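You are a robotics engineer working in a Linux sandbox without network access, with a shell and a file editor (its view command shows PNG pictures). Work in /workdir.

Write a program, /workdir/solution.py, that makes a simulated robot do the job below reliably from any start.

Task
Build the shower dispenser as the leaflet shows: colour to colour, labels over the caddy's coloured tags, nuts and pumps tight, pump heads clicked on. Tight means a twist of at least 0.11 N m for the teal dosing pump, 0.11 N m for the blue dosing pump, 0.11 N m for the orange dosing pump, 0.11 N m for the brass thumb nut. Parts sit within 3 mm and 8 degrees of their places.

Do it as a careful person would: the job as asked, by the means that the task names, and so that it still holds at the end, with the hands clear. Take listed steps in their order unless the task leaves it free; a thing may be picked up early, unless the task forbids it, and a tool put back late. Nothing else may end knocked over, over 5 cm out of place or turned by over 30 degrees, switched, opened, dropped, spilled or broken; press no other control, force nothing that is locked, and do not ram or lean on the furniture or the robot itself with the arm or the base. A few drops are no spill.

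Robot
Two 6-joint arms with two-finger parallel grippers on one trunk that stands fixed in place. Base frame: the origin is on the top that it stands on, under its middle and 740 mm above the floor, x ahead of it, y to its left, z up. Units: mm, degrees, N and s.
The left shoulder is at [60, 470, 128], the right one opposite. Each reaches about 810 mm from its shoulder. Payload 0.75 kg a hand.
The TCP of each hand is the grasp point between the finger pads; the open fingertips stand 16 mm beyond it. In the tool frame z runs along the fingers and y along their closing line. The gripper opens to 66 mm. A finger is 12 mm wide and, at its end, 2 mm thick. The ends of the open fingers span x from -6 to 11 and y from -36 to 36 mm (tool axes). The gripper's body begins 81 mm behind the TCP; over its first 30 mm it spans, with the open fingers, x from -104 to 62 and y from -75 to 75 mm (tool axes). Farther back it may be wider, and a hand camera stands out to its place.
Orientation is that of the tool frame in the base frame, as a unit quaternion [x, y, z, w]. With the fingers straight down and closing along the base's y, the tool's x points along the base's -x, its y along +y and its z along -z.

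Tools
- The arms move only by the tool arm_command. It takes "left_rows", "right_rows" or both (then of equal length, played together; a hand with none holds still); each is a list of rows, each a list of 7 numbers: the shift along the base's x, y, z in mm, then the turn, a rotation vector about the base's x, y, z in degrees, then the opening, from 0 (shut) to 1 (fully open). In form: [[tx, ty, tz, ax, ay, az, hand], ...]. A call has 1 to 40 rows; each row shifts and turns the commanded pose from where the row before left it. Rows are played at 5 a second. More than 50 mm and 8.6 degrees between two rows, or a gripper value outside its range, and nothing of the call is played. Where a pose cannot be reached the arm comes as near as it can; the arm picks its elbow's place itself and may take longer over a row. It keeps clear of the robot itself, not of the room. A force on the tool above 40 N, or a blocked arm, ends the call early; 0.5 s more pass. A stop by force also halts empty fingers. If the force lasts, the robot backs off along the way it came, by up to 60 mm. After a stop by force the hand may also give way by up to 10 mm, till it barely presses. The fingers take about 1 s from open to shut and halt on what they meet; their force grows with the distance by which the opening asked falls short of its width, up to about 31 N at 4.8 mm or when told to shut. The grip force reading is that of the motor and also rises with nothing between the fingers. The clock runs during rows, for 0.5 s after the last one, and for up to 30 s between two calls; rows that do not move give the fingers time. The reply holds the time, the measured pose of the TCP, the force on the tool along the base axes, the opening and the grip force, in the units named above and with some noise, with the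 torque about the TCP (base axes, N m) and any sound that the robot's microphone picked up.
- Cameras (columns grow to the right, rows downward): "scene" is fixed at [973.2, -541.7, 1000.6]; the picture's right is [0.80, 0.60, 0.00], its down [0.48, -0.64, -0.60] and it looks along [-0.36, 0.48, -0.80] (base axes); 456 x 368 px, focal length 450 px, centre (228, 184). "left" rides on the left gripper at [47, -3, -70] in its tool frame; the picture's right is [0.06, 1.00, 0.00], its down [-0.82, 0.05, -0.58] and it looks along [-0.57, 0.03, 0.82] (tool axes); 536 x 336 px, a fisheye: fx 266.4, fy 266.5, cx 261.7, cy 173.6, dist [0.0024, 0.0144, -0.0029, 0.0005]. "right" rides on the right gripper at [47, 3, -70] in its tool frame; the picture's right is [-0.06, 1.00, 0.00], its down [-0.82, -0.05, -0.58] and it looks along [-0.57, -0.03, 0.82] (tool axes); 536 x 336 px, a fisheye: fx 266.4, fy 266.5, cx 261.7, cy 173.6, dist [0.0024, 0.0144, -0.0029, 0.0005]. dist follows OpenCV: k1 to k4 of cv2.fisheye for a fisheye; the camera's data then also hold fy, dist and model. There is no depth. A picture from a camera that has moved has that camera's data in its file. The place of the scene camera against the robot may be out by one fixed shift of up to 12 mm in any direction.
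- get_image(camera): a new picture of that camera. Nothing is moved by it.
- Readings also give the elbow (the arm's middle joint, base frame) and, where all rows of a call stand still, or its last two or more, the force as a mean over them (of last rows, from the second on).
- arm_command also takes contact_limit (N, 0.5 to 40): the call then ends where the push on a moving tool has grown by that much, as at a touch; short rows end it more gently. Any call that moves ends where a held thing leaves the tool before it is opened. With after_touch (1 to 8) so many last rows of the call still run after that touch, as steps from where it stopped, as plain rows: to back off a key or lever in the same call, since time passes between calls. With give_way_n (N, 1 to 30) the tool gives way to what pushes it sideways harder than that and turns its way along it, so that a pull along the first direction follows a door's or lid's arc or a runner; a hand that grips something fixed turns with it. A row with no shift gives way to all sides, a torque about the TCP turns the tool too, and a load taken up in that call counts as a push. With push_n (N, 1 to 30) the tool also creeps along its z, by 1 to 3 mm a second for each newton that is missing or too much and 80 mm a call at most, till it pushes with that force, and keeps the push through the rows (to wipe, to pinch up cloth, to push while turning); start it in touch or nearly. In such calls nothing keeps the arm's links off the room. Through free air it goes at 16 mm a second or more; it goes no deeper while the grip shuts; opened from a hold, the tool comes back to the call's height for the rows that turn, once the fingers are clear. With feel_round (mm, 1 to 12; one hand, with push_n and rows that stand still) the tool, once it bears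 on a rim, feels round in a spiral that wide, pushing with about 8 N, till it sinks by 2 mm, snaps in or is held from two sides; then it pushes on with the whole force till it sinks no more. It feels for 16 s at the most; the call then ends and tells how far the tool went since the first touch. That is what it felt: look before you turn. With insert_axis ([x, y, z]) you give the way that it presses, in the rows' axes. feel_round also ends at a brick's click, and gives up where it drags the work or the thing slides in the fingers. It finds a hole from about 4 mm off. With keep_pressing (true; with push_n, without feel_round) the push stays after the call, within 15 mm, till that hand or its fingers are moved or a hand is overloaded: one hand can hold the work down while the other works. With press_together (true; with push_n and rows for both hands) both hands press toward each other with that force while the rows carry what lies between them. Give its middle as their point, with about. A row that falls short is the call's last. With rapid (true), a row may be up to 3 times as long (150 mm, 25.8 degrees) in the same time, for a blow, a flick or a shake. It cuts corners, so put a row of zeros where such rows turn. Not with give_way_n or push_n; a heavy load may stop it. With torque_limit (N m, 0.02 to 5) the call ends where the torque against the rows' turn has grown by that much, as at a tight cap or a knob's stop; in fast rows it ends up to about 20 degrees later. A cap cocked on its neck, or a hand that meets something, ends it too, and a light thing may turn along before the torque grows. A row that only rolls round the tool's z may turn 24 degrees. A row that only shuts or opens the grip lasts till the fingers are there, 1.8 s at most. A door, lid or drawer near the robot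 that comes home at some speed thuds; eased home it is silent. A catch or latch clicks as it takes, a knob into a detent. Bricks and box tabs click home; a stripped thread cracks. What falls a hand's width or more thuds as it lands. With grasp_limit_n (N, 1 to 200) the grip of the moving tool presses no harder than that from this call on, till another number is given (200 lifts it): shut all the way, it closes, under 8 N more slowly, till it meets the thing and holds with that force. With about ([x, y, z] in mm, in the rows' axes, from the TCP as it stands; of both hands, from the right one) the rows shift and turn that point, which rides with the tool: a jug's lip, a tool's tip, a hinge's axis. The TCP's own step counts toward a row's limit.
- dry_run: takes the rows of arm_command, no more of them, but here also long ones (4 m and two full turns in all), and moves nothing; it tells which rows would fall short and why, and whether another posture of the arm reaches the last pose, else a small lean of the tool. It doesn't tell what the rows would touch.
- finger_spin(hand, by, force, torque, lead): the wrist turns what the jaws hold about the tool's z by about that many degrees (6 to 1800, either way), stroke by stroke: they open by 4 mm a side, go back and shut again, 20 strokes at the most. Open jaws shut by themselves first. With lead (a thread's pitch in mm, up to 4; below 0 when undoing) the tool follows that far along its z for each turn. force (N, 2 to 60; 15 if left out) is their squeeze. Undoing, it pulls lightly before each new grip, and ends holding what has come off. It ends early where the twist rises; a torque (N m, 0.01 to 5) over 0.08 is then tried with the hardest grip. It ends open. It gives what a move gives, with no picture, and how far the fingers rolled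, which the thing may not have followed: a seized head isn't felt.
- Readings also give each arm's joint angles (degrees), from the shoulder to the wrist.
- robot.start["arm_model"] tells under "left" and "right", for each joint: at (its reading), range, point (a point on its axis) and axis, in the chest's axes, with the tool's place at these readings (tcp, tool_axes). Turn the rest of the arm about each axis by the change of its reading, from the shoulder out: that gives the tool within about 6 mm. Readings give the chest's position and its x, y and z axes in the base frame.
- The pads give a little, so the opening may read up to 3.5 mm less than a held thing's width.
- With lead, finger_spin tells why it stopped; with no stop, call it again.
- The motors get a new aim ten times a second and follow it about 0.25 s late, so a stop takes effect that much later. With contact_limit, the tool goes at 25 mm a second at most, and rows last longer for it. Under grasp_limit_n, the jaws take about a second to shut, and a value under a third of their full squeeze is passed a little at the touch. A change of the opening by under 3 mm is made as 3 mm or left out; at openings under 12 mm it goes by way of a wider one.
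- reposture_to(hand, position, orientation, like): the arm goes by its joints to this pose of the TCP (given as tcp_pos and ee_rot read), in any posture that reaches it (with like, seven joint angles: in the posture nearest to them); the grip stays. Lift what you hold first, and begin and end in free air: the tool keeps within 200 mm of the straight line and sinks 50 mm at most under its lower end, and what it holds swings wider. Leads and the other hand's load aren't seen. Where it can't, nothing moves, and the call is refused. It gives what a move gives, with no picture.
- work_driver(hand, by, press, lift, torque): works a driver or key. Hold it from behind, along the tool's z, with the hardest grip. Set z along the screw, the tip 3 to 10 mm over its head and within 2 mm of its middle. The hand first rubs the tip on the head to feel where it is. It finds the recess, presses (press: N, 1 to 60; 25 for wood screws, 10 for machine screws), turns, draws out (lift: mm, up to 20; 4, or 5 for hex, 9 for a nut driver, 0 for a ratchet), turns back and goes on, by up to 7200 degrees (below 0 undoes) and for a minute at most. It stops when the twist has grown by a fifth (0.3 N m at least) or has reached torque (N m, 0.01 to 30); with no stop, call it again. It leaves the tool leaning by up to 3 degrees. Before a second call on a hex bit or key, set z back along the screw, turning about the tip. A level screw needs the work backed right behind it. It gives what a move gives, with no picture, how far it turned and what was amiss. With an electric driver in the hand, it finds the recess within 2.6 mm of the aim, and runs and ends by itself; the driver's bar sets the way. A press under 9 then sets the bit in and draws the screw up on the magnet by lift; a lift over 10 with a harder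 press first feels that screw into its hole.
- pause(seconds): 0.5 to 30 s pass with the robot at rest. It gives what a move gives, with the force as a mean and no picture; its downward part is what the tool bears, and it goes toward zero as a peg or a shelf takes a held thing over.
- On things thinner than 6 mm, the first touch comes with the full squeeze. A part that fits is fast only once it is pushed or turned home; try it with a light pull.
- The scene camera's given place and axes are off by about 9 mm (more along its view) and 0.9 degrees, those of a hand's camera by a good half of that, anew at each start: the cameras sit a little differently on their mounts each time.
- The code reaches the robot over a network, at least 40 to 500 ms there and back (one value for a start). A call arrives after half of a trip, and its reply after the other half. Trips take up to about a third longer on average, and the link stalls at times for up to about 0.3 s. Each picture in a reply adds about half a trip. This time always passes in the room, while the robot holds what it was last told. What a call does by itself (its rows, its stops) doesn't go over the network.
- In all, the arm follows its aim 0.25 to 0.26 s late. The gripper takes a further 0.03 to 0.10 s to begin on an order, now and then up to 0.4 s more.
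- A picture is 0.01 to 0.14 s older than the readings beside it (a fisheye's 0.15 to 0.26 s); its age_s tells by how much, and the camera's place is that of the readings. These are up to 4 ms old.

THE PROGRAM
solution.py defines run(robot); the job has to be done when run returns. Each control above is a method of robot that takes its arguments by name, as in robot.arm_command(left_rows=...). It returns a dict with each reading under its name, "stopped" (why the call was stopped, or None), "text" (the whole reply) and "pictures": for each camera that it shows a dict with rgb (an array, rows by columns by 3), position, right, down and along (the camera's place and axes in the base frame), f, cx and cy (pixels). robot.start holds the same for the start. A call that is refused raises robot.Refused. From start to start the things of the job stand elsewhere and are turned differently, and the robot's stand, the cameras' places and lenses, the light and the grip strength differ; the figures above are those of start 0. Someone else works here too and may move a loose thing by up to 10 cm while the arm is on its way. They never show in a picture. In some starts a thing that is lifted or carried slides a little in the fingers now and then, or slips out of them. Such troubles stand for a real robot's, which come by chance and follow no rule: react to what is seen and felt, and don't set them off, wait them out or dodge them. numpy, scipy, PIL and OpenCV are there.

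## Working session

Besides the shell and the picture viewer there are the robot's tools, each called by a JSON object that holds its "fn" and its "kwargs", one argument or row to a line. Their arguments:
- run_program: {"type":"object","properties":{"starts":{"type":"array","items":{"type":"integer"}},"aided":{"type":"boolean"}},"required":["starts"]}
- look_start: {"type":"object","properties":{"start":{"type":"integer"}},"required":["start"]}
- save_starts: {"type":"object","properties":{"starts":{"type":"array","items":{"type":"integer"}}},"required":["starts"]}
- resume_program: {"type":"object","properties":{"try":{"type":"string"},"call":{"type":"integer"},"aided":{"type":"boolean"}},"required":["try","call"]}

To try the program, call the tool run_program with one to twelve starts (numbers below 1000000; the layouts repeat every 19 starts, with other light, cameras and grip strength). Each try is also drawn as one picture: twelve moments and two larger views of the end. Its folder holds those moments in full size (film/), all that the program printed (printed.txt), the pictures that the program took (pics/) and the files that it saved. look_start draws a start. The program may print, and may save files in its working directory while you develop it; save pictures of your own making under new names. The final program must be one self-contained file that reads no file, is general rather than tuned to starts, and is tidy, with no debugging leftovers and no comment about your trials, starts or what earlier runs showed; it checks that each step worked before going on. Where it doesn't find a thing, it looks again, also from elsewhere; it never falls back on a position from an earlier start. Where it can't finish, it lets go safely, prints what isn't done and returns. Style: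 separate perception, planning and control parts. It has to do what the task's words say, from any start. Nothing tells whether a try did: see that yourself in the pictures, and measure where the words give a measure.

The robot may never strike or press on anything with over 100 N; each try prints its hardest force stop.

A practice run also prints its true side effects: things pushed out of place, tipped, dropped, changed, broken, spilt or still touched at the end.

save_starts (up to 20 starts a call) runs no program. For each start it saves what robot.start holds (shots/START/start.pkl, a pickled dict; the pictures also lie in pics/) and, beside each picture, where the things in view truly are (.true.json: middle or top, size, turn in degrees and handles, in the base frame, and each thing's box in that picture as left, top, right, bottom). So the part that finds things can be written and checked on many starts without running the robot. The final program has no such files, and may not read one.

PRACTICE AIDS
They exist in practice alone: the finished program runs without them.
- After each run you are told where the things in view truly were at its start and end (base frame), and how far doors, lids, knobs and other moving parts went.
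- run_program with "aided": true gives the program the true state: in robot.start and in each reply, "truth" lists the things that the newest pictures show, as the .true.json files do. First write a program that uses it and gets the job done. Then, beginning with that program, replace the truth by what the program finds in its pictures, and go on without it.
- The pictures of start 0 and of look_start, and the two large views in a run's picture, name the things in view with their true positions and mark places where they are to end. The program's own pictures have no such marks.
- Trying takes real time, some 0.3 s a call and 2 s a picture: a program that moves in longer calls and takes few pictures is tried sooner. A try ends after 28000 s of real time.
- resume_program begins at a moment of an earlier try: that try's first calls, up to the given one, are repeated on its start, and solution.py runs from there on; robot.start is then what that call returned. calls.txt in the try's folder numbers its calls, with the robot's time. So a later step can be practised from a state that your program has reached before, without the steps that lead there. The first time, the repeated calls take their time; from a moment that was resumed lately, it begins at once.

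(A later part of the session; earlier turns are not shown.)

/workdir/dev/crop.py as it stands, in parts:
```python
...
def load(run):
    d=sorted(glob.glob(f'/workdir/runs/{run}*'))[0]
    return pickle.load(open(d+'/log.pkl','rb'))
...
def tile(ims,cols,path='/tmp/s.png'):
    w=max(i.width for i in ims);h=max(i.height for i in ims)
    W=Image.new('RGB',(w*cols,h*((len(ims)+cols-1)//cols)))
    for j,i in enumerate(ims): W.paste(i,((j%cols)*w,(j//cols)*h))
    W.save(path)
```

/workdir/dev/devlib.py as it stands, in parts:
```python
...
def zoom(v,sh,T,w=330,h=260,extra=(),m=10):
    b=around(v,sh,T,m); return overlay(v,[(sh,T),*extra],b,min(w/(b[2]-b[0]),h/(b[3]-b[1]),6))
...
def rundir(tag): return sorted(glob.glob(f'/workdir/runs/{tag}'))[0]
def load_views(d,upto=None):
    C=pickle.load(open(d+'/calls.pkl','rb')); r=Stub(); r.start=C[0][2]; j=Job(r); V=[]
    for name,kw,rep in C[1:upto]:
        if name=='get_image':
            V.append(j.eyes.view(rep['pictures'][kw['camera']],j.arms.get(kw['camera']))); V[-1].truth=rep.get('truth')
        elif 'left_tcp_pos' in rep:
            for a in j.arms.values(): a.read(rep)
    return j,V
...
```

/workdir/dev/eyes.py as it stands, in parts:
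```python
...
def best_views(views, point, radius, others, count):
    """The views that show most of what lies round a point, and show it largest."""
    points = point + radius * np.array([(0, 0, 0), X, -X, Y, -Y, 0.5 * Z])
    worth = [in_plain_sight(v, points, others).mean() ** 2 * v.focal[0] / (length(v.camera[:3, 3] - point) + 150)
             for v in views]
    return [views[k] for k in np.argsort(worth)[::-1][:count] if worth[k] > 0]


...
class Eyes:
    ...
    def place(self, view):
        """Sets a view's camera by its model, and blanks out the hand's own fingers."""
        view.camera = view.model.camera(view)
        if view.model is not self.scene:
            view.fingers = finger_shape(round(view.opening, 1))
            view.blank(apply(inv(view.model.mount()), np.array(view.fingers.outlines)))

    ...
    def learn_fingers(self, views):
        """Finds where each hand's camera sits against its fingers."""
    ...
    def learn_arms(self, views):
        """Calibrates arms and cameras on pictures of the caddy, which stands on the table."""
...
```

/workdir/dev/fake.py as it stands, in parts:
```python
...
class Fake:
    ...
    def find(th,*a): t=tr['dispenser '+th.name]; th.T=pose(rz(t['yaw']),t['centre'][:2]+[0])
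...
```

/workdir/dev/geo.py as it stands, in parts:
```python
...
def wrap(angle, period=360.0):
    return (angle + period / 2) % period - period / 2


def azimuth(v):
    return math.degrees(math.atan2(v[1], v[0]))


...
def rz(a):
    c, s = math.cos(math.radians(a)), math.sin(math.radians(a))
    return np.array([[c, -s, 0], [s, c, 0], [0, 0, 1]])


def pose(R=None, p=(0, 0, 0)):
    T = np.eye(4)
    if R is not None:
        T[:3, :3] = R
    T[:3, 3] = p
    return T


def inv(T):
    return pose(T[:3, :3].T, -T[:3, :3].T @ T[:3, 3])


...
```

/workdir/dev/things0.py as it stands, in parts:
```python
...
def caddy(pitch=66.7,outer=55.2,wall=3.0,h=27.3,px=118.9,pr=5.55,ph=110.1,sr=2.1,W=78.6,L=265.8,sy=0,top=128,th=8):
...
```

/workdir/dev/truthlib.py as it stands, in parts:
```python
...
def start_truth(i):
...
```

```bash
cd /workdir/dev; cat plan.py control.py job.py spy.py m_survey.py devlib.py tp1.py fake.py truthlib.py build.py
```

```text
from eyes import *
# ======================================================================================
# Planning
# ======================================================================================

def strain(q):
    """A cost for postures near the ends of the joints' ranges, the stretched arm or the straight wrist."""
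    low, high = np.array([-150, -90, 36, -65, 30, -150]), np.array([150, 62, 160, 65, 105, 150])
    return float(np.maximum(np.maximum(low - q, q - high), 0) @ (1, 1, 0.7, 0.2, 0.6, 0.4))


def route(arm, room, goal):
    """Joint waypoints that take the arm, with its load, clear of the room to the goal; it rises from the shoulder
    as far as that needs."""
    def measure(q):
        T = arm.model.tool(q)
        load = room.gap(moved(T @ arm.grip, shape_spheres(arm.load.shape))) if arm.load else room.FAR
        return min(room.arm_gap(arm.side, q, T, arm.width), load), T[:3, 3]

    ends, up = [measure(arm.q), measure(goal)], np.eye(6)[1]

    @functools.lru_cache(None)
    def shortfall(a, b):
        worst = 0.0
        for q in np.linspace(a, b, 2 + int((np.abs(np.subtract(a, b)) / (2, 2, 3, 5, 4, 8)).max())):
            gap, place = measure(q)
            worst = max(worst, min([18] + [g - 1 + 0.2 * length(place - p) for g, p in ends]) - gap)
            if worst > 12:
                break
        return worst

    best, rises = (12, None), (0, 6, 13, 22, 34)
    for first, second in sorted(itertools.product(rises, rises), key=sum):
        way = [arm.q, arm.q - first * up, goal - second * up, goal]
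        worst = max(shortfall(tuple(a), tuple(b)) for a, b in zip(way, way[1:]))
        if worst < best[0]:
            best = worst, way[1:]
        if worst <= 0:
            break
    if best[1] is None:
        raise Setback(f"no clear way for the {arm.side} arm")
    return best[1]


def viewpoint(arm, room, target, distance, outward, sideways, roll):
    """Joint angles from which the hand's camera sees a target just over the fingertips, as near as may be to the
    wanted leans of the tool (away from the shoulder, and across) and its roll. None if there are none."""
    mount = arm.model.mount()
    ahead = apply(mount, distance * unit((0, -0.27, 1)))
    heading = azimuth(target - SHOULDER[arm.side])
    for more, farther in sorted(itertools.product((0, 8, 16, 24, 34, 45, -10, -20), (0, 40, 90)),
                                key=lambda m: abs(m[0]) + m[1] / 3):
        R = rz(heading) @ ry(-outward - more) @ rx(sideways) @ ry(180) @ rz(roll)
        T = pose(R, target - R @ (ahead + farther * unit(ahead - mount[:3, 3])))
        q = arm.model.joints_for(T, exact=False)
        if within_limits(q, 5) and room.arm_gap(arm.side, q, T, arm.width) > 20:
            return q
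    return None
from plan import *
# ======================================================================================
# Control
# ======================================================================================


class Arm:
    """Moves one arm to true poses. A joint comes to rest short of its aim by its friction, and sags under weight,
    so the aim is led by that much; slack is where in its band of friction each joint stands now."""

    FRICTION = np.array([0.33, 0.78, 0.5, 0.15, 0.15, 0.35])
    SAG = np.array([0.0, 0.18, 0.15, 0.7, 0.9, 0.0])
    LEAST_STEP = np.array([0.25, 0.25, 0.25, 0.0, 0.0, 0.0])

    def __init__(self, robot, side):
        self.robot, self.side = robot, side
        self.model = ArmModel(side, inv(self.read(robot.start)) @ View(robot.start["pictures"][side]).given)
        self.slack, self.opening = np.zeros(6), FULL_OPENING
        self.load = self.grip = None

    def read(self, reply):
        side = self.side
        T = pose(Rotation.from_quat(reply[f"{side}_ee_rot"]).as_matrix(), reply[f"{side}_tcp_pos"])
        self.q = joints_near(side, T, np.delete(reply[f"{side}_joint angles"], 2))
        self.width = reply[f"{side}_gripper_width"]
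        return T

    def tool(self):
        return self.model.tool(self.q)

    def aim(self, q, slack):
        return fk(self.side, q - self.SAG * weight_torques(self.side, q) + slack)

    def play(self, steps, **options):
        """Plays steps of the commanded pose, and returns why they were stopped, if so."""
        rows = []
        for step in steps:
            pieces = math.ceil(max(length(step[:3]) / 49, length(step[3:]) / 8.5, 1))
            rows += [[*(step / pieces).tolist(), self.opening / FULL_OPENING]] * pieces
        for first in range(0, len(rows), 40):
            reply = self.robot.arm_command(**{f"{self.side}_rows": rows[first:first + 40]}, **options)
            self.read(reply)
            if reply["stopped"]:
                return reply["stopped"]
        return None

    def paced(self, way, pace):
        """Joint angles, row by row, along a way; no row is longer than pace, and the ends are eased."""
        dense = [self.q]
        for q in way:
            dense += list(np.linspace(dense[-1], q, 2 + int(np.abs(q - dense[-1]).max() / 3))[1:])
        steps = [step_between(fk(self.side, a), fk(self.side, b)) for a, b in zip(dense, dense[1:])]
        effort = np.cumsum([0] + [max(length(s[:3]) / pace, length(s[3:]) / min(pace, 7.5), 1e-6) for s in steps])
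        marks = np.cumsum([1.0] if effort[-1] < 0.4 else [0.6] + [1.0] * int(effort[-1]) + [0.5, 0.2])
        return np.array([np.interp(marks / marks[-1] * effort[-1], effort, joint) for joint in np.array(dense).T]).T

    def follow(self, way, pace=40.0, touch=None):
        """Goes through joint waypoints. With touch (N), it stops at such a push and tells whether it did."""
        aims, slack, last, run = [self.aim(self.q, self.slack)], self.slack, self.q, np.zeros(6)
        for k, q in enumerate(self.paced(way, pace)):
            move = q - last
            run = np.where(move * run < 0, 0, run) + move
            slack = np.where(np.abs(run) > 0.02, np.sign(run) * self.FRICTION, slack)
            aims += [self.aim(last, (self.slack + 3 * slack) / 4)] * (k == 0) + [self.aim(q, slack)]
            last = q
        steps = [step_between(a, b) for a, b in zip(aims, aims[1:])] + [np.zeros(6)]
        stopped = self.play(steps, **({"contact_limit": touch} if touch else {}))
        self.slack = np.clip(slack + last - self.q, np.where(run > 0.6, self.FRICTION - 0.1, -self.FRICTION),
                             np.where(run < -0.6, 0.1 - self.FRICTION, self.FRICTION))
        if stopped:
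            self.slack = np.zeros(6)
            if not touch:
                raise Setback(f"the {self.side} arm was stopped: {stopped}")
        return bool(stopped)

    def line(self, *poses, pace=15.0, touch=None):
        """Moves the tool along straight lines through true poses."""
        way, last = [], self.tool()
        for T in poses:
            step = step_between(last, T)
            count = 1 + int(max(length(step[:3]) / 12, length(step[3:]) / 4))
            way += [self.model.joints_for(stepped(last, step * (k + 1) / count)) for k in range(count)]
            last = T
        if any(q is None for q in way):
            raise Setback(f"the {self.side} arm cannot reach along that line")
        return self.follow(way, pace, touch)

    def settle(self, T, point=(0, 0, 0), tolerance=0.5):
        """Brings a point of the tool over the place that it has in the pose T. The large joints cannot take very
        small steps, so the wrist makes up for those."""
        goal = self.model.joints_for(T)
        if goal is None:
            raise Setback(f"the {self.side} arm cannot reach that pose")
        for _ in range(5):
            now = self.tool()
            miss, turn = apply(T, point) - apply(now, point), step_between(now, T)[3:]
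            if length(miss[:2]) < tolerance and abs(miss[2]) < 2.5 and abs(turn[2]) < tolerance and length(turn) < 1.3:
                break
            steep = length(miss) > 2.5 or length(turn) > 1.3
            q = np.where(np.abs(goal - self.q) > (self.LEAST_STEP if steep else 1.6 * self.LEAST_STEP), goal, self.q)
            then = self.model.tool(q)
            left = np.r_[(apply(T, point) - apply(then, point))[:2], step_between(then, T)[5]]
            J = jacobian(self.side, q, point)[[0, 1, 5], 3:]
            q[3:] += np.linalg.solve(J.T @ J + 0.03 * np.eye(3), J.T @ left)
            self.follow([q], 8.0)

    def set_fingers(self, opening, **options):
        self.opening = float(np.clip(opening, 0, FULL_OPENING))
        stopped = self.play([np.zeros(6)] * 2, **options)
        if stopped:
            self.slack = np.zeros(6)

    def spin(self, angle, **options):
        reply = self.robot.finger_spin(hand=self.side, by=angle, **options)
        self.read(reply)
        self.opening, self.slack = self.width, np.zeros(6)
        return reply
from control import *
# ======================================================================================
# The job
# ======================================================================================

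CADDY_LOOKS = ((20, 0, 0), (30, 22, 75), (25, -22, -75), (45, 0, -150), (30, 8, 140))
AREA_LOOKS = {"left": (((640, 170), (15, 0, 100)), ((430, 190), (0, 0, 30)), ((400, 430), (5, 0, -130)),
                       ((470, 330), (20, 10, 150)), ((620, 440), (10, 0, 0)), ((580, 300), (5, -10, -60))),
              "right": (((560, -290), (15, 15, 90)), ((470, -300), (5, -20, -60)), ((510, -410), (0, 0, 0)))}
PARKED = np.array([0.0, -24.0, 98.0, 0.0, 88.0, 0.0])
SAFE_HEIGHT, UNKNOWN_HEIGHT = 330.0, 135.0


class Job:
    def __init__(self, robot):
        self.robot, self.world = robot, World()
        self.arms = {side: Arm(robot, side) for side in SIDES}
        self.eyes = Eyes(robot, self.world, list(self.arms.values()))

    def room(self, *without, table=0.0):
        return Room(self.world.placed(*without), table)

    def travel(self, arm, goal, table=0.0):
        arm.follow(route(arm, self.room(arm.load, table=table), goal))

    def look(self, arm, target, distance, posture, table=0.0):
        goal = viewpoint(arm, self.room(table=table), np.asarray(target, float), distance, *posture)
        if goal is None:
            return []
        self.travel(arm, goal, table)
        return [self.eyes.take(arm)]

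    def rise_and_park(self):
        """Takes both hands aside, high over everything, before anything has been seen."""
        for arm in self.arms.values():
            raised = arm.q.copy()
            while fk(arm.side, raised)[2, 3] < SAFE_HEIGHT:
                raised[1] -= 1
            arm.follow([raised, PARKED])

    def survey_pictures(self):
        world, eyes = self.world, self.eyes
        self.rise_and_park()
        views = [eyes.take()]
        eyes.find(world.leaflet, views, [np.array([190, 0])], 160)
        eyes.find(world.caddy, views, [np.array([470, 0])], 160)
        for arm in self.arms.values():
            for posture in CADDY_LOOKS:
                views += self.look(arm, world.caddy.heart(), 240, posture, UNKNOWN_HEIGHT)
            for place, posture in AREA_LOOKS[arm.side]:
                views += self.look(arm, (*place, 20), 300, posture, UNKNOWN_HEIGHT)
            self.travel(arm, PARKED, UNKNOWN_HEIGHT)
        return views
from job import *
import pickle, traceback
np.set_printoptions(precision=2,suppress=True,linewidth=200)
class Spy:
    """Records every call for offline replay."""
    def __init__(s, robot): s.robot=robot; s.start=robot.start; s.Refused=robot.Refused; s.calls=[('start',{},robot.start)]; s.truth={}; s.note(robot.start)
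    def note(s,r):
        for t in r.get('truth') or []: s.truth[t['name'],(round(t['centre'][1]/50) if 'nut' in t['name'] else 0)]=t
    def __getattr__(s, name):
        if name.startswith('__'): raise AttributeError(name)
        def call(**kw):
            r=getattr(s.robot,name)(**kw); s.calls.append((name,kw,r)); s.note(r)
            return r
        return call
    def save(s): pickle.dump(s.calls,open('calls.pkl','wb'))
FOLLOWS=[]
_follow=Arm.follow
def follow(self,way,pace=40.0,touch=None):
    q0,s0=self.q.copy(),self.slack.copy(); P=self.paced(way,pace)
    r=_follow(self,way,pace,touch); FOLLOWS.append((self.side,q0,s0,P,self.q.copy(),pace,r)); return r
Arm.follow=follow
from spy import *
def run(robot):
    robot=Spy(robot); j=Job(robot)
    try:
        v=j.survey_pictures(); print(len(v), j.world.leaflet.proof, j.world.caddy.proof, robot.calls[-1][2].get('time'))
    finally:
        robot.save(); pickle.dump(FOLLOWS,open('follows.pkl','wb'))
from job import *
from crop import load, crop, tile
from PIL import Image, ImageDraw
import pickle, time, glob
np.set_printoptions(precision=2,suppress=True,linewidth=200)
def overlay(view,items,box=None,sc=3,gamma=.8):
    """items: (shape, world pose)"""
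    box=box or (0,0,view.width,view.height); items=[(s,inv(view.camera)@T) for s,T in items]
    im=crop(view.rgb*(0.6+0.4*view.usable[...,None]),box,sc,False,gamma); d=ImageDraw.Draw(im)
    for k,(sh,T) in enumerate(items):
        idx,pix,nor=visible_edges(view,sh,T,[o for j,o in enumerate(items) if j!=k])
        if not len(idx): continue
        off,bel=edge_offsets(view,pix,nor,sh.paints[idx],.8)
        for p,o in zip((pix-box[:2]+.5)*sc,bel): d.rectangle([p[0]-.5,p[1]-.5,p[0]+.5,p[1]+.5],fill='magenta' if o>.4 else 'red')
    return im
def around(view,sh,T,m=10):
    p=view.pixels_of(apply(T,sh.points)); lo=np.clip(p.min(0)-m,0,[view.width-20,view.height-20]); hi=np.maximum(np.minimum(p.max(0)+m,[view.width,view.height]),lo+20)
    return (int(lo[0]),int(lo[1]),int(hi[0]),int(hi[1]))
def zoom(v,sh,T,w=330,h=260,extra=(),m=10):
    b=around(v,sh,T,m); return overlay(v,[(sh,T),*extra],b,min(w/(b[2]-b[0]),h/(b[3]-b[1]),6))
from truthlib import start_truth
class Stub: pass
def rundir(tag): return sorted(glob.glob(f'/workdir/runs/{tag}'))[0]
def load_views(d,upto=None):
    C=pickle.load(open(d+'/calls.pkl','rb')); r=Stub(); r.start=C[0][2]; j=Job(r); V=[]
    for name,kw,rep in C[1:upto]:
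        if name=='get_image':
            V.append(j.eyes.view(rep['pictures'][kw['camera']],j.arms.get(kw['camera']))); V[-1].truth=rep.get('truth')
        elif 'left_tcp_pos' in rep:
            for a in j.arms.values(): a.read(rep)
    return j,V
NAMES={'caddy':'dispenser caddy','leaflet':'dispenser leaflet','parts tray':'pump parts tray','bottle tray':'pump bottle tray','locking bar':'locking bar','first nut':'brass thumb nut','second nut':'brass thumb nut'}
for c in COLOURS: NAMES.update({c+' bottle':c+' pump bottle',c+' pump':c+' dosing pump',c+' pump head':c+' pump head'})
def centre(th):
    k=th.kind; return apply(th.T,{PUMP:(0,0,-23.8),HEAD:(0,-10.3,9),BOTTLE:(0,0,61),BAR:(0,0,3),NUT:(0,0,8),CADDY:(0,0,64),LEAFLET:(0,0,133),PARTS_TRAY:(0,0,49),BOTTLE_TRAY:(0,0,8)}[k])
def error(th,truth):
    c=[t for t in truth if t['name']==NAMES[th.name]]
    if th.T is None or not c: return None
    t=min(c,key=lambda t:length(centre(th)-t['centre'])); per={PUMP:0,NUT:0,BOTTLE:90,BAR:180,BOTTLE_TRAY:180,CADDY:180}.get(th.kind,360)
    return np.r_[centre(th)-t['centre'],wrap(azimuth(th.T[:,0])-t['yaw'],per) if per else 0]
from devlib import *
import sys
for i in map(int,sys.argv[1:]):
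    j,V=load_views(rundir(f'00[89]_start{i}')); w,e=j.world,j.eyes; TR=start_truth(i); t0=time.time()
    e.find(w.caddy,V[:1],[np.array([470,0])],160); e.learn_fingers(V); t1=time.time(); n=e.learn_arms(V); t2=time.time()
    print(i,len(V),'fingers',[len(g[2]) for g in e.groups[:2]],n,'misfit',np.percentile([s.misfit for g in e.groups for s in g[2]],[50,90,100]).round(1),'caddy',error(w.caddy,TR).round(1),'t',round(t1-t0,1),round(t2-t1,1))
    out=''
    for th,seeds,reach in [(w.leaflet,[(190,0)],160),(w.trays[0],[(510,320)],130),(w.trays[1],[(510,-320)],130)]+[(p,[(510,-400)] if p is w.bar else None,110 if p is w.bar else None) for p in w.parts]:
        t0=time.time(); s=e.find(th,V,seeds and np.array(seeds,float),reach); er=error(th,TR)
        bad=er is None or length(er[:3])>(4 if th.kind.grips else 12) or abs(er[3])>5
        out+=f" {'!!'+th.name+str(None if er is None else er.round()) if bad else th.name[0]+th.name.split()[-1][0]}:{th.proof:.2f}/{len(s)}/{time.time()-t0:.1f}s"
    print('  ',out)
from devlib import *
from truthlib import start_truth
class Fake:
    """kinematic stand-in"""
    class Refused(Exception): pass
    def __init__(s,i):
        s.start=pickle.load(open(f'/workdir/shots/{i}/start.pkl','rb')); s.r=dict(s.start); s.rows=0
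        s.T={h:pose(Rotation.from_quat(s.r[h+'_ee_rot']).as_matrix(),s.r[h+'_tcp_pos']) for h in SIDES}
    def arm_command(s,**kw):
        for h in SIDES:
            for row in kw.get(h+'_rows',[]): s.T[h]=stepped(s.T[h],np.array(row[:6])); s.rows+=1
            q=ik(h,s.T[h]); s.r[h+'_tcp_pos']=s.T[h][:3,3]; s.r[h+'_ee_rot']=Rotation.from_matrix(s.T[h][:3,:3]).as_quat(); s.r[h+'_joint angles']=np.insert(q,2,0)
        s.r['stopped']=None; return s.r
    def get_image(s,camera): return s.start
if __name__=='__main__':
  for i in (0,1,12):
    r=Fake(i); j=Job(r); w=j.world; tr={t['name']:t for t in start_truth(i)}
    def find(th,*a): t=tr['dispenser '+th.name]; th.T=pose(rz(t['yaw']),t['centre'][:2]+[0])
    j.eyes.find=find; j.eyes.take=lambda arm=None:(arm and print(arm.side,arm.tool()[:3,3].round(),arm.q.round(),r.rows) if i==1 else 0)
    t0=time.time(); print(len(j.survey_pictures()),r.rows,time.time()-t0)
import json, pickle
def start_truth(i):
    D={}
    for c in ('scene','left','right'):
        for x in json.load(open(f'/workdir/shots/{i}/pics/000_{c}.true.json'))['things']:
            D[(x['name'],tuple(x['centre']))]=x
    t=list(D.values()); names={x['name']:x for x in t}
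    import numpy as np
    if 'pump parts tray' not in names:
        n=[x for x in t if 'nut' in x['name']]; c=np.mean([x['centre'] for x in n],0); y=np.radians(n[0]['yaw'])
        t.append(dict(name='pump parts tray',centre=[c[0]-75*np.sin(y),c[1]+75*np.cos(y),49],size=[240,270,97],yaw=n[0]['yaw'],tilt=0))
    if 'pump bottle tray' not in names:
        b=names['locking bar']; y=np.radians(b['yaw']-90)
        t.append(dict(name='pump bottle tray',centre=[b['centre'][0]+70*np.cos(y),b['centre'][1]+70*np.sin(y),8],size=[240,280,16],yaw=b['yaw']-90,tilt=0))
    return t
import re, sys
out = []
for f in sys.argv[1:]:
    src = open('/workdir/dev/' + f).read()
    names = [g[:-3] for g in sys.argv[1:]]
    src = '\n'.join(l for l in src.split('\n') if not re.match(r'from (%s) import \*' % '|'.join(names), l))
    out.append(src.strip('\n'))
open('/workdir/solution.py', 'w').write('\n\n\n'.join(out) + '\n')
```

View /workdir/start0/pics/000_scene.png

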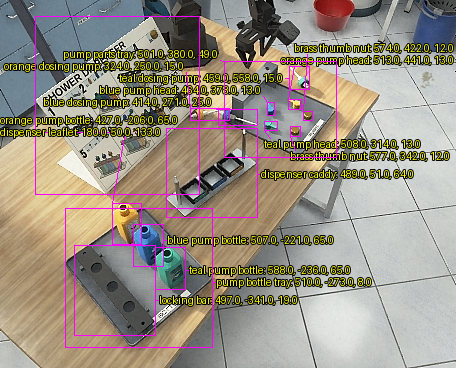

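```bash
cd /workdir/dev; export OMP_NUM_THREADS=1; cat > cache1.py <<'E'
from devlib import *
import sys, os
os.makedirs('/tmp/c',exist_ok=True)
def calibrated(i):
    f=f'/tmp/c/{i}.pkl'
    j,V=load_views(rundir(f'00[89]_start{i}')); w,e=j.world,j.eyes
    if os.path.exists(f):
        er,T=pickle.load(open(f,'rb'))
        for m,x in zip([a.model for a in e.arms]+[e.scene],er): m.errors=x
        w.caddy.T=T
        for v in V: e.place(v)
    else:
        e.find(w.caddy,V[:1],[np.array([470,0])],160); e.learn_fingers(V); e.learn_arms(V)
        pickle.dump(([m.errors for m in [a.model for a in e.arms]+[e.scene]],w.caddy.T),open(f,'wb'))
    return j,V
def gauge(j,TR):
    t=[t for t in TR if t['name']=='dispenser caddy'][0]; T=j.world.caddy.T
    return pose(rz(t['yaw']+wrap(azimuth(T[:,0])-t['yaw'],180)),T[:3,3])@inv(pose(rz(t['yaw']),t['centre'][:2]+[0]))
if __name__=='__main__':
    for i in map(int,sys.argv[1:]): calibrated(i)
E
(python cache1.py 0 1 2 3 4 5 & python cache1.py 6 7 8 9 10 11; wait)
cat > tb1.py <<'E'
from cache1 import *
ims=[]
for i in (0,3,5,8):
    j,V=calibrated(i); w=j.world; TR=start_truth(i); G=gauge(j,TR); t=[t for t in TR if t['name']=='locking bar'][0]
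    T=G@pose(rz(t['yaw']),np.array(t['centre'])-3*Z)
    for v in best_views(V,T[:3,3],100,[],2): ims.append(zoom(v,w.bar.shape,T,420,250))
tile(ims,2)
print(t)
E
python tb1.py; cat crop.py
```

```text
{'name': 'locking bar', 'centre': [526.0, -404.0, 19.0], 'size': [262.0, 44.0, 6.0], 'yaw': 172.0, 'tilt': 0, 'foot_top_z': [16.0, 22.0], 'box': [40, 182, 95, 274]}
import sys, pickle, glob
from PIL import Image, ImageDraw
import numpy as np
def load(run):
    d=sorted(glob.glob(f'/workdir/runs/{run}*'))[0]
    return pickle.load(open(d+'/log.pkl','rb'))
def crop(rgb,box,sc,grid=True,gamma=1):
    x0,y0,x1,y1=box
    a=(255*(rgb/255.)**gamma).astype('uint8')
    im=Image.fromarray(a).crop(box).resize((int((x1-x0)*sc),int((y1-y0)*sc)),Image.BICUBIC)
    d=ImageDraw.Draw(im)
    if grid:
        for x in range((x0//20+1)*20,x1,20): d.line([((x-x0+.5)*sc,0),((x-x0+.5)*sc,6)],fill='red'); d.text(((x-x0)*sc,7),str(x),fill='red')
        for y in range((y0//20+1)*20,y1,20): d.line([(0,(y-y0+.5)*sc),(6,(y-y0+.5)*sc)],fill='red'); d.text((7,(y-y0)*sc),str(y),fill='red')
    return im
def tile(ims,cols,path='/tmp/s.png'):
    w=max(i.width for i in ims);h=max(i.height for i in ims)
    W=Image.new('RGB',(w*cols,h*((len(ims)+cols-1)//cols)))
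    for j,i in enumerate(ims): W.paste(i,((j%cols)*w,(j//cols)*h))
    W.save(path)
```

{"fn": "run_program", "kwargs": {
  "starts": [12,13,14,15,16,17,18],
  "aided": true
}}

```text
start 12: the program ran to its end; ended at 131 s after 46 calls; force stops 0; side effects: none; picture: runs/009_start12/film.png
truly, at the start (base frame, mm): dispenser caddy middle [485.0, -50.0, 64.0], turned 90.0 degrees; teal pump bottle middle [580.0, -320.0, 65.0], turned 90.0 degrees; blue pump bottle middle [501.0, -340.0, 65.0], turned 12.0 degrees; orange pump bottle middle [416.0, -320.0, 65.0], turned 90.0 degrees; locking bar middle [510.0, -440.0, 19.0], turned 180.0 degrees; teal dosing pump middle [589.0, 384.0, 18.0], turned 6.0 degrees; teal pump head middle [515.0, 204.0, 13.0], turned 90.0 degrees; blue dosing pump middle [704.0, 101.0, 5.0], turned -1.0 degrees; blue pump head middle [520.0, 260.0, 13.0], turned -28.0 degrees; orange dosing pump middle [370.0, 329.0, 15.0], turned -32.0 degrees; orange pump head middle [515.0, 336.0, 13.0], turned 90.0 degrees; brass thumb nut middle [585.0, 230.0, 12.0], turned 90.0 degrees; brass thumb nut middle [585.0, 310.0, 12.0], turned 90.0 degrees; dispenser leaflet middle [180.0, -50.0, 133.0], turned 90.0 degrees; pump parts tray middle [510.0, 270.0, 49.0], turned 90.0 degrees; pump bottle tray middle [510.0, -370.0, 8.0], turned 90.0 degrees
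truly, at the end (base frame, mm): dispenser caddy middle [485.0, -50.0, 64.0], turned 90.0 degrees; teal pump bottle middle [580.0, -320.0, 65.0], turned 90.0 degrees; blue pump bottle middle [501.0, -340.0, 65.0], turned 12.0 degrees; orange pump bottle middle [416.0, -320.0, 65.0], turned 90.0 degrees; locking bar middle [510.0, -440.0, 19.0], turned 180.0 degrees; teal dosing pump middle [589.0, 384.0, 18.0], turned 6.0 degrees; teal pump head middle [515.0, 204.0, 13.0], turned 90.0 degrees; blue dosing pump middle [704.0, 101.0, 5.0], turned -1.0 degrees; blue pump head middle [520.0, 260.0, 13.0], turned -28.0 degrees; orange dosing pump middle [370.0, 329.0, 15.0], turned -32.0 degrees; orange pump head middle [515.0, 336.0, 13.0], turned 90.0 degrees; brass thumb nut middle [585.0, 230.0, 12.0], turned 90.0 degrees; brass thumb nut middle [585.0, 310.0, 12.0], turned 90.0 degrees; pump bottle tray middle [510.0, -370.0, 8.0], turned 90.0 degrees; pump parts tray middle [510.0, 270.0, 49.0], turned 90.0 degrees
20 0.0 0.42635747782163297 130.9

start 13: the program ran to its end; ended at 132 s after 46 calls; force stops 0; side effects: none; picture: runs/009_start13/film.png
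truly, at the start (base frame, mm): dispenser caddy middle [466.0, -15.0, 64.0], turned 96.0 degrees; teal pump bottle middle [574.0, -321.0, 65.0], turned 77.0 degrees; blue pump bottle middle [493.0, -323.0, 65.0], turned 76.0 degrees; orange pump bottle middle [414.0, -285.0, 65.0], turned 77.0 degrees; locking bar middle [479.0, -423.0, 19.0], turned 167.0 degrees; teal dosing pump middle [505.0, 449.0, 15.0], turned -88.0 degrees; teal pump head middle [536.0, 257.0, 13.0], turned 96.0 degrees; blue dosing pump middle [666.0, 218.0, 15.0], turned 126.0 degrees; blue pump head middle [516.0, 307.0, 13.0], turned -122.0 degrees; orange dosing pump middle [342.0, 380.0, 15.0], turned 86.0 degrees; orange pump head middle [524.0, 388.0, 13.0], turned 97.0 degrees; brass thumb nut middle [603.0, 290.0, 12.0], turned 96.0 degrees; brass thumb nut middle [596.0, 369.0, 12.0], turned 96.0 degrees; dispenser leaflet middle [186.0, -43.0, 133.0], turned 82.0 degrees; pump parts tray middle [525.0, 322.0, 49.0], turned 96.0 degrees; pump bottle tray middle [495.0, -354.0, 8.0], turned 77.0 degrees
truly, at the end (base frame, mm): dispenser caddy middle [466.0, -15.0, 64.0], turned 96.0 degrees; teal pump bottle middle [574.0, -321.0, 65.0], turned 77.0 degrees; blue pump bottle middle [493.0, -323.0, 65.0], turned 76.0 degrees; orange pump bottle middle [414.0, -285.0, 65.0], turned 77.0 degrees; locking bar middle [479.0, -423.0, 19.0], turned 167.0 degrees; teal dosing pump middle [505.0, 449.0, 15.0], turned -88.0 degrees; teal pump head middle [536.0, 257.0, 13.0], turned 96.0 degrees; blue dosing pump middle [666.0, 218.0, 15.0], turned 126.0 degrees; blue pump head middle [516.0, 307.0, 13.0], turned -122.0 degrees; orange dosing pump middle [342.0, 380.0, 15.0], turned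 86.0 degrees; orange pump head middle [524.0, 388.0, 13.0], turned 97.0 degrees; brass thumb nut middle [603.0, 290.0, 12.0], turned 96.0 degrees; brass thumb nut middle [596.0, 369.0, 12.0], turned 96.0 degrees; pump bottle tray middle [495.0, -354.0, 8.0], turned 77.0 degrees; pump parts tray middle [525.0, 322.0, 49.0], turned 96.0 degrees
20 0.3627183447168856 0.46205440166814793 131.4

start 14: the program ran to its end; ended at 117 s after 46 calls; force stops 0; side effects: none; picture: runs/009_start14/film.png
truly, at the start (base frame, mm): dispenser caddy middle [457.0, -40.0, 64.0], turned 89.0 degrees; teal pump bottle middle [591.0, -278.0, 65.0], turned 98.0 degrees; blue pump bottle middle [510.0, -290.0, 65.0], turned 98.0 degrees; orange pump bottle middle [429.0, -301.0, 65.0], turned 98.0 degrees; locking bar middle [538.0, -407.0, 19.0], turned -172.0 degrees; teal dosing pump middle [421.0, 134.0, 15.0], turned 172.0 degrees; teal pump head middle [514.0, 245.0, 13.0], turned 88.0 degrees; blue dosing pump middle [340.0, 228.0, 19.0], turned 178.0 degrees; blue pump head middle [516.0, 311.0, 13.0], turned 88.0 degrees; orange dosing pump middle [339.0, 141.0, 15.0], turned -38.0 degrees; orange pump head middle [518.0, 377.0, 13.0], turned 88.0 degrees; brass thumb nut middle [585.0, 269.0, 12.0], turned 88.0 degrees; brass thumb nut middle [587.0, 349.0, 12.0], turned 88.0 degrees; dispenser leaflet middle [173.0, 0.0, 133.0], turned 88.0 degrees; pump parts tray middle [511.0, 311.0, 49.0], turned 88.0 degrees; pump bottle tray middle [529.0, -338.0, 8.0], turned 98.0 degrees
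truly, at the end (base frame, mm): dispenser caddy middle [457.0, -40.0, 64.0], turned 89.0 degrees; teal pump bottle middle [591.0, -278.0, 65.0], turned 98.0 degrees; blue pump bottle middle [510.0, -290.0, 65.0], turned 98.0 degrees; orange pump bottle middle [429.0, -301.0, 65.0], turned 98.0 degrees; locking bar middle [538.0, -407.0, 19.0], turned -172.0 degrees; teal dosing pump middle [421.0, 134.0, 15.0], turned 172.0 degrees; teal pump head middle [514.0, 245.0, 13.0], turned 88.0 degrees; blue dosing pump middle [340.0, 228.0, 19.0], turned 178.0 degrees; blue pump head middle [516.0, 311.0, 13.0], turned 88.0 degrees; orange dosing pump middle [339.0, 141.0, 15.0], turned -38.0 degrees; orange pump head middle [518.0, 377.0, 13.0], turned 88.0 degrees; brass thumb nut middle [585.0, 269.0, 12.0], turned 88.0 degrees; brass thumb nut middle [587.0, 349.0, 12.0], turned 88.0 degrees; pump parts tray middle [511.0, 311.0, 49.0], turned 88.0 degrees; pump bottle tray middle [529.0, -338.0, 8.0], turned 98.0 degrees
20 0.45467423391473316 0.38928625302495196 116.8

start 15: the program ran to its end; ended at 121 s after 46 calls; force stops 0; side effects: none; picture: runs/009_start15/film.png
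truly, at the start (base frame, mm): dispenser caddy middle [462.0, 9.0, 64.0], turned 96.0 degrees; teal pump bottle middle [603.0, -302.0, 65.0], turned 92.0 degrees; blue pump bottle middle [521.0, -305.0, 65.0], turned 92.0 degrees; orange pump bottle middle [439.0, -307.0, 65.0], turned 92.0 degrees; locking bar middle [537.0, -424.0, 19.0], turned -178.0 degrees; teal dosing pump middle [458.0, 434.0, 15.0], turned -99.0 degrees; teal pump head middle [517.0, 251.0, 13.0], turned 92.0 degrees; blue dosing pump middle [373.0, 343.0, 15.0], turned 24.0 degrees; blue pump head middle [514.0, 317.0, 13.0], turned 92.0 degrees; orange dosing pump middle [677.0, 321.0, 15.0], turned 171.0 degrees; orange pump head middle [526.0, 398.0, 13.0], turned -67.0 degrees; brass thumb nut middle [585.0, 280.0, 12.0], turned 92.0 degrees; brass thumb nut middle [583.0, 360.0, 12.0], turned 92.0 degrees; dispenser leaflet middle [189.0, 14.0, 133.0], turned 95.0 degrees; pump parts tray middle [509.0, 317.0, 49.0], turned 92.0 degrees; pump bottle tray middle [534.0, -354.0, 8.0], turned 92.0 degrees
truly, at the end (base frame, mm): dispenser caddy middle [462.0, 9.0, 64.0], turned 96.0 degrees; teal pump bottle middle [603.0, -302.0, 65.0], turned 92.0 degrees; blue pump bottle middle [521.0, -305.0, 65.0], turned 92.0 degrees; orange pump bottle middle [439.0, -307.0, 65.0], turned 92.0 degrees; locking bar middle [537.0, -424.0, 19.0], turned -178.0 degrees; teal dosing pump middle [458.0, 434.0, 15.0], turned -99.0 degrees; teal pump head middle [517.0, 251.0, 13.0], turned 92.0 degrees; blue dosing pump middle [373.0, 343.0, 15.0], turned 24.0 degrees; blue pump head middle [514.0, 317.0, 13.0], turned 92.0 degrees; orange dosing pump middle [677.0, 321.0, 15.0], turned 171.0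 degrees; orange pump head middle [526.0, 398.0, 13.0], turned -67.0 degrees; brass thumb nut middle [585.0, 280.0, 12.0], turned 92.0 degrees; brass thumb nut middle [583.0, 360.0, 12.0], turned 92.0 degrees; pump parts tray middle [509.0, 317.0, 49.0], turned 92.0 degrees; pump bottle tray middle [534.0, -354.0, 8.0], turned 92.0 degrees
20 0.44058783957785347 0.41835765790872814 121.2

start 16: the program ran to its end; ended at 131 s after 46 calls; force stops 0; side effects: none; picture: runs/009_start16/film.png
truly, at the start (base frame, mm): dispenser caddy middle [459.0, -40.0, 64.0], turned 102.0 degrees; teal pump bottle middle [583.0, -309.0, 65.0], turned 83.0 degrees; blue pump bottle middle [502.0, -299.0, 65.0], turned 83.0 degrees; orange pump bottle middle [421.0, -290.0, 65.0], turned 83.0 degrees; locking bar middle [500.0, -420.0, 19.0], turned 173.0 degrees; teal dosing pump middle [601.0, 461.0, 15.0], turned 9.0 degrees; teal pump head middle [502.0, 264.0, 13.0], turned 94.0 degrees; blue dosing pump middle [435.0, 173.0, 15.0], turned -90.0 degrees; blue pump head middle [497.0, 330.0, 13.0], turned 94.0 degrees; orange dosing pump middle [578.0, 216.0, 15.0], turned -41.0 degrees; orange pump head middle [444.0, 420.0, 13.0], turned 142.0 degrees; brass thumb nut middle [570.0, 295.0, 12.0], turned 94.0 degrees; brass thumb nut middle [564.0, 375.0, 12.0], turned 94.0 degrees; dispenser leaflet middle [184.0, 52.0, 133.0], turned 88.0 degrees; pump parts tray middle [492.0, 330.0, 49.0], turned 94.0 degrees; pump bottle tray middle [508.0, -350.0, 8.0], turned 83.0 degrees
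truly, at the end (base frame, mm): dispenser caddy middle [459.0, -40.0, 64.0], turned 102.0 degrees; teal pump bottle middle [583.0, -309.0, 65.0], turned 83.0 degrees; blue pump bottle middle [502.0, -299.0, 65.0], turned 83.0 degrees; orange pump bottle middle [421.0, -290.0, 65.0], turned 83.0 degrees; locking bar middle [500.0, -420.0, 19.0], turned 173.0 degrees; teal dosing pump middle [601.0, 461.0, 15.0], turned 9.0 degrees; teal pump head middle [502.0, 264.0, 13.0], turned 94.0 degrees; blue dosing pump middle [435.0, 173.0, 15.0], turned -90.0 degrees; blue pump head middle [497.0, 330.0, 13.0], turned 94.0 degrees; orange dosing pump middle [578.0, 216.0, 15.0], turned -41.0 degrees; orange pump head middle [444.0, 420.0, 13.0], turned 142.0 degrees; brass thumb nut middle [570.0, 295.0, 12.0], turned 94.0 degrees; brass thumb nut middle [564.0, 375.0, 12.0], turned 94.0 degrees; pump parts tray middle [492.0, 330.0, 49.0], turned 94.0 degrees; pump bottle tray middle [508.0, -350.0, 8.0], turned 83.0 degrees
20 0.3994070418297115 0.38536512787658106 130.6

start 17: the program ran to its end; ended at 130 s after 46 calls; force stops 0; side effects: none; picture: runs/009_start17/film.png
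truly, at the start (base frame, mm): dispenser caddy middle [436.0, -6.0, 64.0], turned 86.0 degrees; teal pump bottle middle [586.0, -321.0, 65.0], turned 74.0 degrees; blue pump bottle middle [492.0, -314.0, 65.0], turned 97.0 degrees; orange pump bottle middle [429.0, -275.0, 65.0], turned 74.0 degrees; locking bar middle [485.0, -417.0, 19.0], turned 164.0 degrees; teal dosing pump middle [338.0, 351.0, 15.0], turned 101.0 degrees; teal pump head middle [527.0, 258.0, 13.0], turned 91.0 degrees; blue dosing pump middle [443.0, 457.0, 15.0], turned -91.0 degrees; blue pump head middle [518.0, 343.0, 13.0], turned -35.0 degrees; orange dosing pump middle [609.0, 210.0, 19.0], turned -131.0 degrees; orange pump head middle [505.0, 426.0, 13.0], turned 171.0 degrees; brass thumb nut middle [596.0, 286.0, 12.0], turned 91.0 degrees; brass thumb nut middle [594.0, 366.0, 12.0], turned 91.0 degrees; pump parts tray middle [520.0, 324.0, 49.0], turned 91.0 degrees; dispenser leaflet middle [198.0, -28.0, 133.0], turned 96.0 degrees; pump bottle tray middle [505.0, -350.0, 8.0], turned 74.0 degrees
truly, at the end (base frame, mm): dispenser caddy middle [436.0, -6.0, 64.0], turned 86.0 degrees; teal pump bottle middle [586.0, -321.0, 65.0], turned 74.0 degrees; blue pump bottle middle [492.0, -314.0, 65.0], turned 97.0 degrees; orange pump bottle middle [429.0, -275.0, 65.0], turned 74.0 degrees; locking bar middle [485.0, -417.0, 19.0], turned 164.0 degrees; teal dosing pump middle [338.0, 351.0, 15.0], turned 101.0 degrees; teal pump head middle [527.0, 258.0, 13.0], turned 91.0 degrees; blue dosing pump middle [443.0, 457.0, 15.0], turned -91.0 degrees; blue pump head middle [518.0, 343.0, 13.0], turned -35.0 degrees; orange dosing pump middle [609.0, 210.0, 19.0], turned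 -131.0 degrees; orange pump head middle [505.0, 426.0, 13.0], turned 171.0 degrees; brass thumb nut middle [596.0, 286.0, 12.0], turned 91.0 degrees; brass thumb nut middle [594.0, 366.0, 12.0], turned 91.0 degrees; pump parts tray middle [520.0, 324.0, 49.0], turned 91.0 degrees; pump bottle tray middle [505.0, -350.0, 8.0], turned 74.0 degrees
20 0.5507849784027007 0.46479478284277376 129.9

start 18: the program ran to its end; ended at 130 s after 46 calls; force stops 0; side effects: none; picture: runs/009_start18/film.png
truly, at the start (base frame, mm): dispenser caddy middle [467.0, -14.0, 64.0], turned 98.0 degrees; teal pump bottle middle [577.0, -258.0, 65.0], turned 96.0 degrees; blue pump bottle middle [512.0, -311.0, 65.0], turned -25.0 degrees; orange pump bottle middle [414.0, -275.0, 65.0], turned 96.0 degrees; locking bar middle [520.0, -384.0, 19.0], turned -174.0 degrees; teal dosing pump middle [354.0, 324.0, 15.0], turned 5.0 degrees; teal pump head middle [538.0, 248.0, 13.0], turned 89.0 degrees; blue dosing pump middle [663.0, 285.0, 19.0], turned 58.0 degrees; blue pump head middle [490.0, 294.0, 13.0], turned 172.0 degrees; orange dosing pump middle [433.0, 133.0, 15.0], turned 93.0 degrees; orange pump head middle [541.0, 380.0, 13.0], turned 89.0 degrees; brass thumb nut middle [608.0, 272.0, 12.0], turned 89.0 degrees; brass thumb nut middle [610.0, 352.0, 12.0], turned 89.0 degrees; dispenser leaflet middle [182.0, -23.0, 133.0], turned 90.0 degrees; pump bottle tray middle [513.0, -315.0, 8.0], turned 96.0 degrees
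truly, at the end (base frame, mm): dispenser caddy middle [467.0, -14.0, 64.0], turned 98.0 degrees; teal pump bottle middle [577.0, -258.0, 65.0], turned 96.0 degrees; blue pump bottle middle [512.0, -311.0, 65.0], turned -25.0 degrees; orange pump bottle middle [414.0, -275.0, 65.0], turned 96.0 degrees; locking bar middle [520.0, -384.0, 19.0], turned -174.0 degrees; teal dosing pump middle [354.0, 324.0, 15.0], turned 5.0 degrees; teal pump head middle [538.0, 248.0, 13.0], turned 89.0 degrees; blue dosing pump middle [663.0, 285.0, 19.0], turned 58.0 degrees; blue pump head middle [490.0, 294.0, 13.0], turned 172.0 degrees; orange dosing pump middle [433.0, 133.0, 15.0], turned 93.0 degrees; orange pump head middle [541.0, 380.0, 13.0], turned 89.0 degrees; brass thumb nut middle [608.0, 272.0, 12.0], turned 89.0 degrees; brass thumb nut middle [610.0, 352.0, 12.0], turned 89.0 degrees; pump parts tray middle [534.0, 314.0, 49.0], turned 89.0 degrees; pump bottle tray middle [513.0, -315.0, 8.0], turned 96.0 degrees
20 0.5171315638685698 0.4339014991466697 130.2
```

View /tmp/s.png

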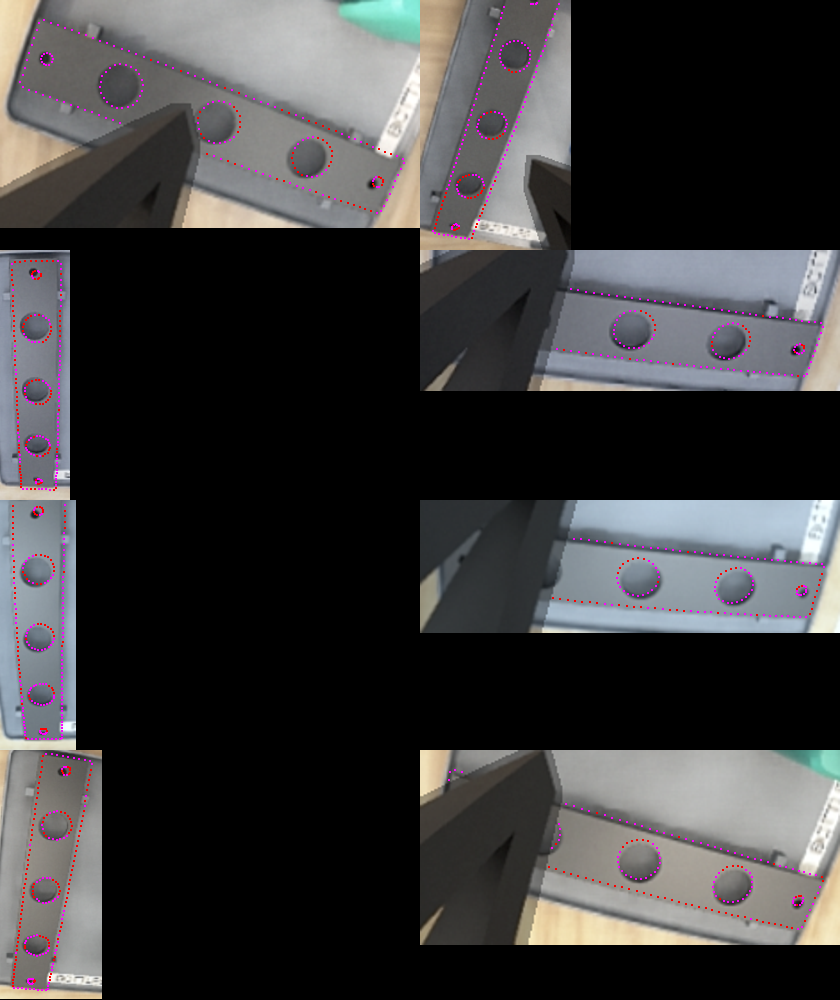

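```bash
cd /workdir/dev; export OMP_NUM_THREADS=1; (python cache1.py 12 13 14 15 & python cache1.py 16 17 18; wait) 2>&1 | tail -5
```

```text
(no output)
```

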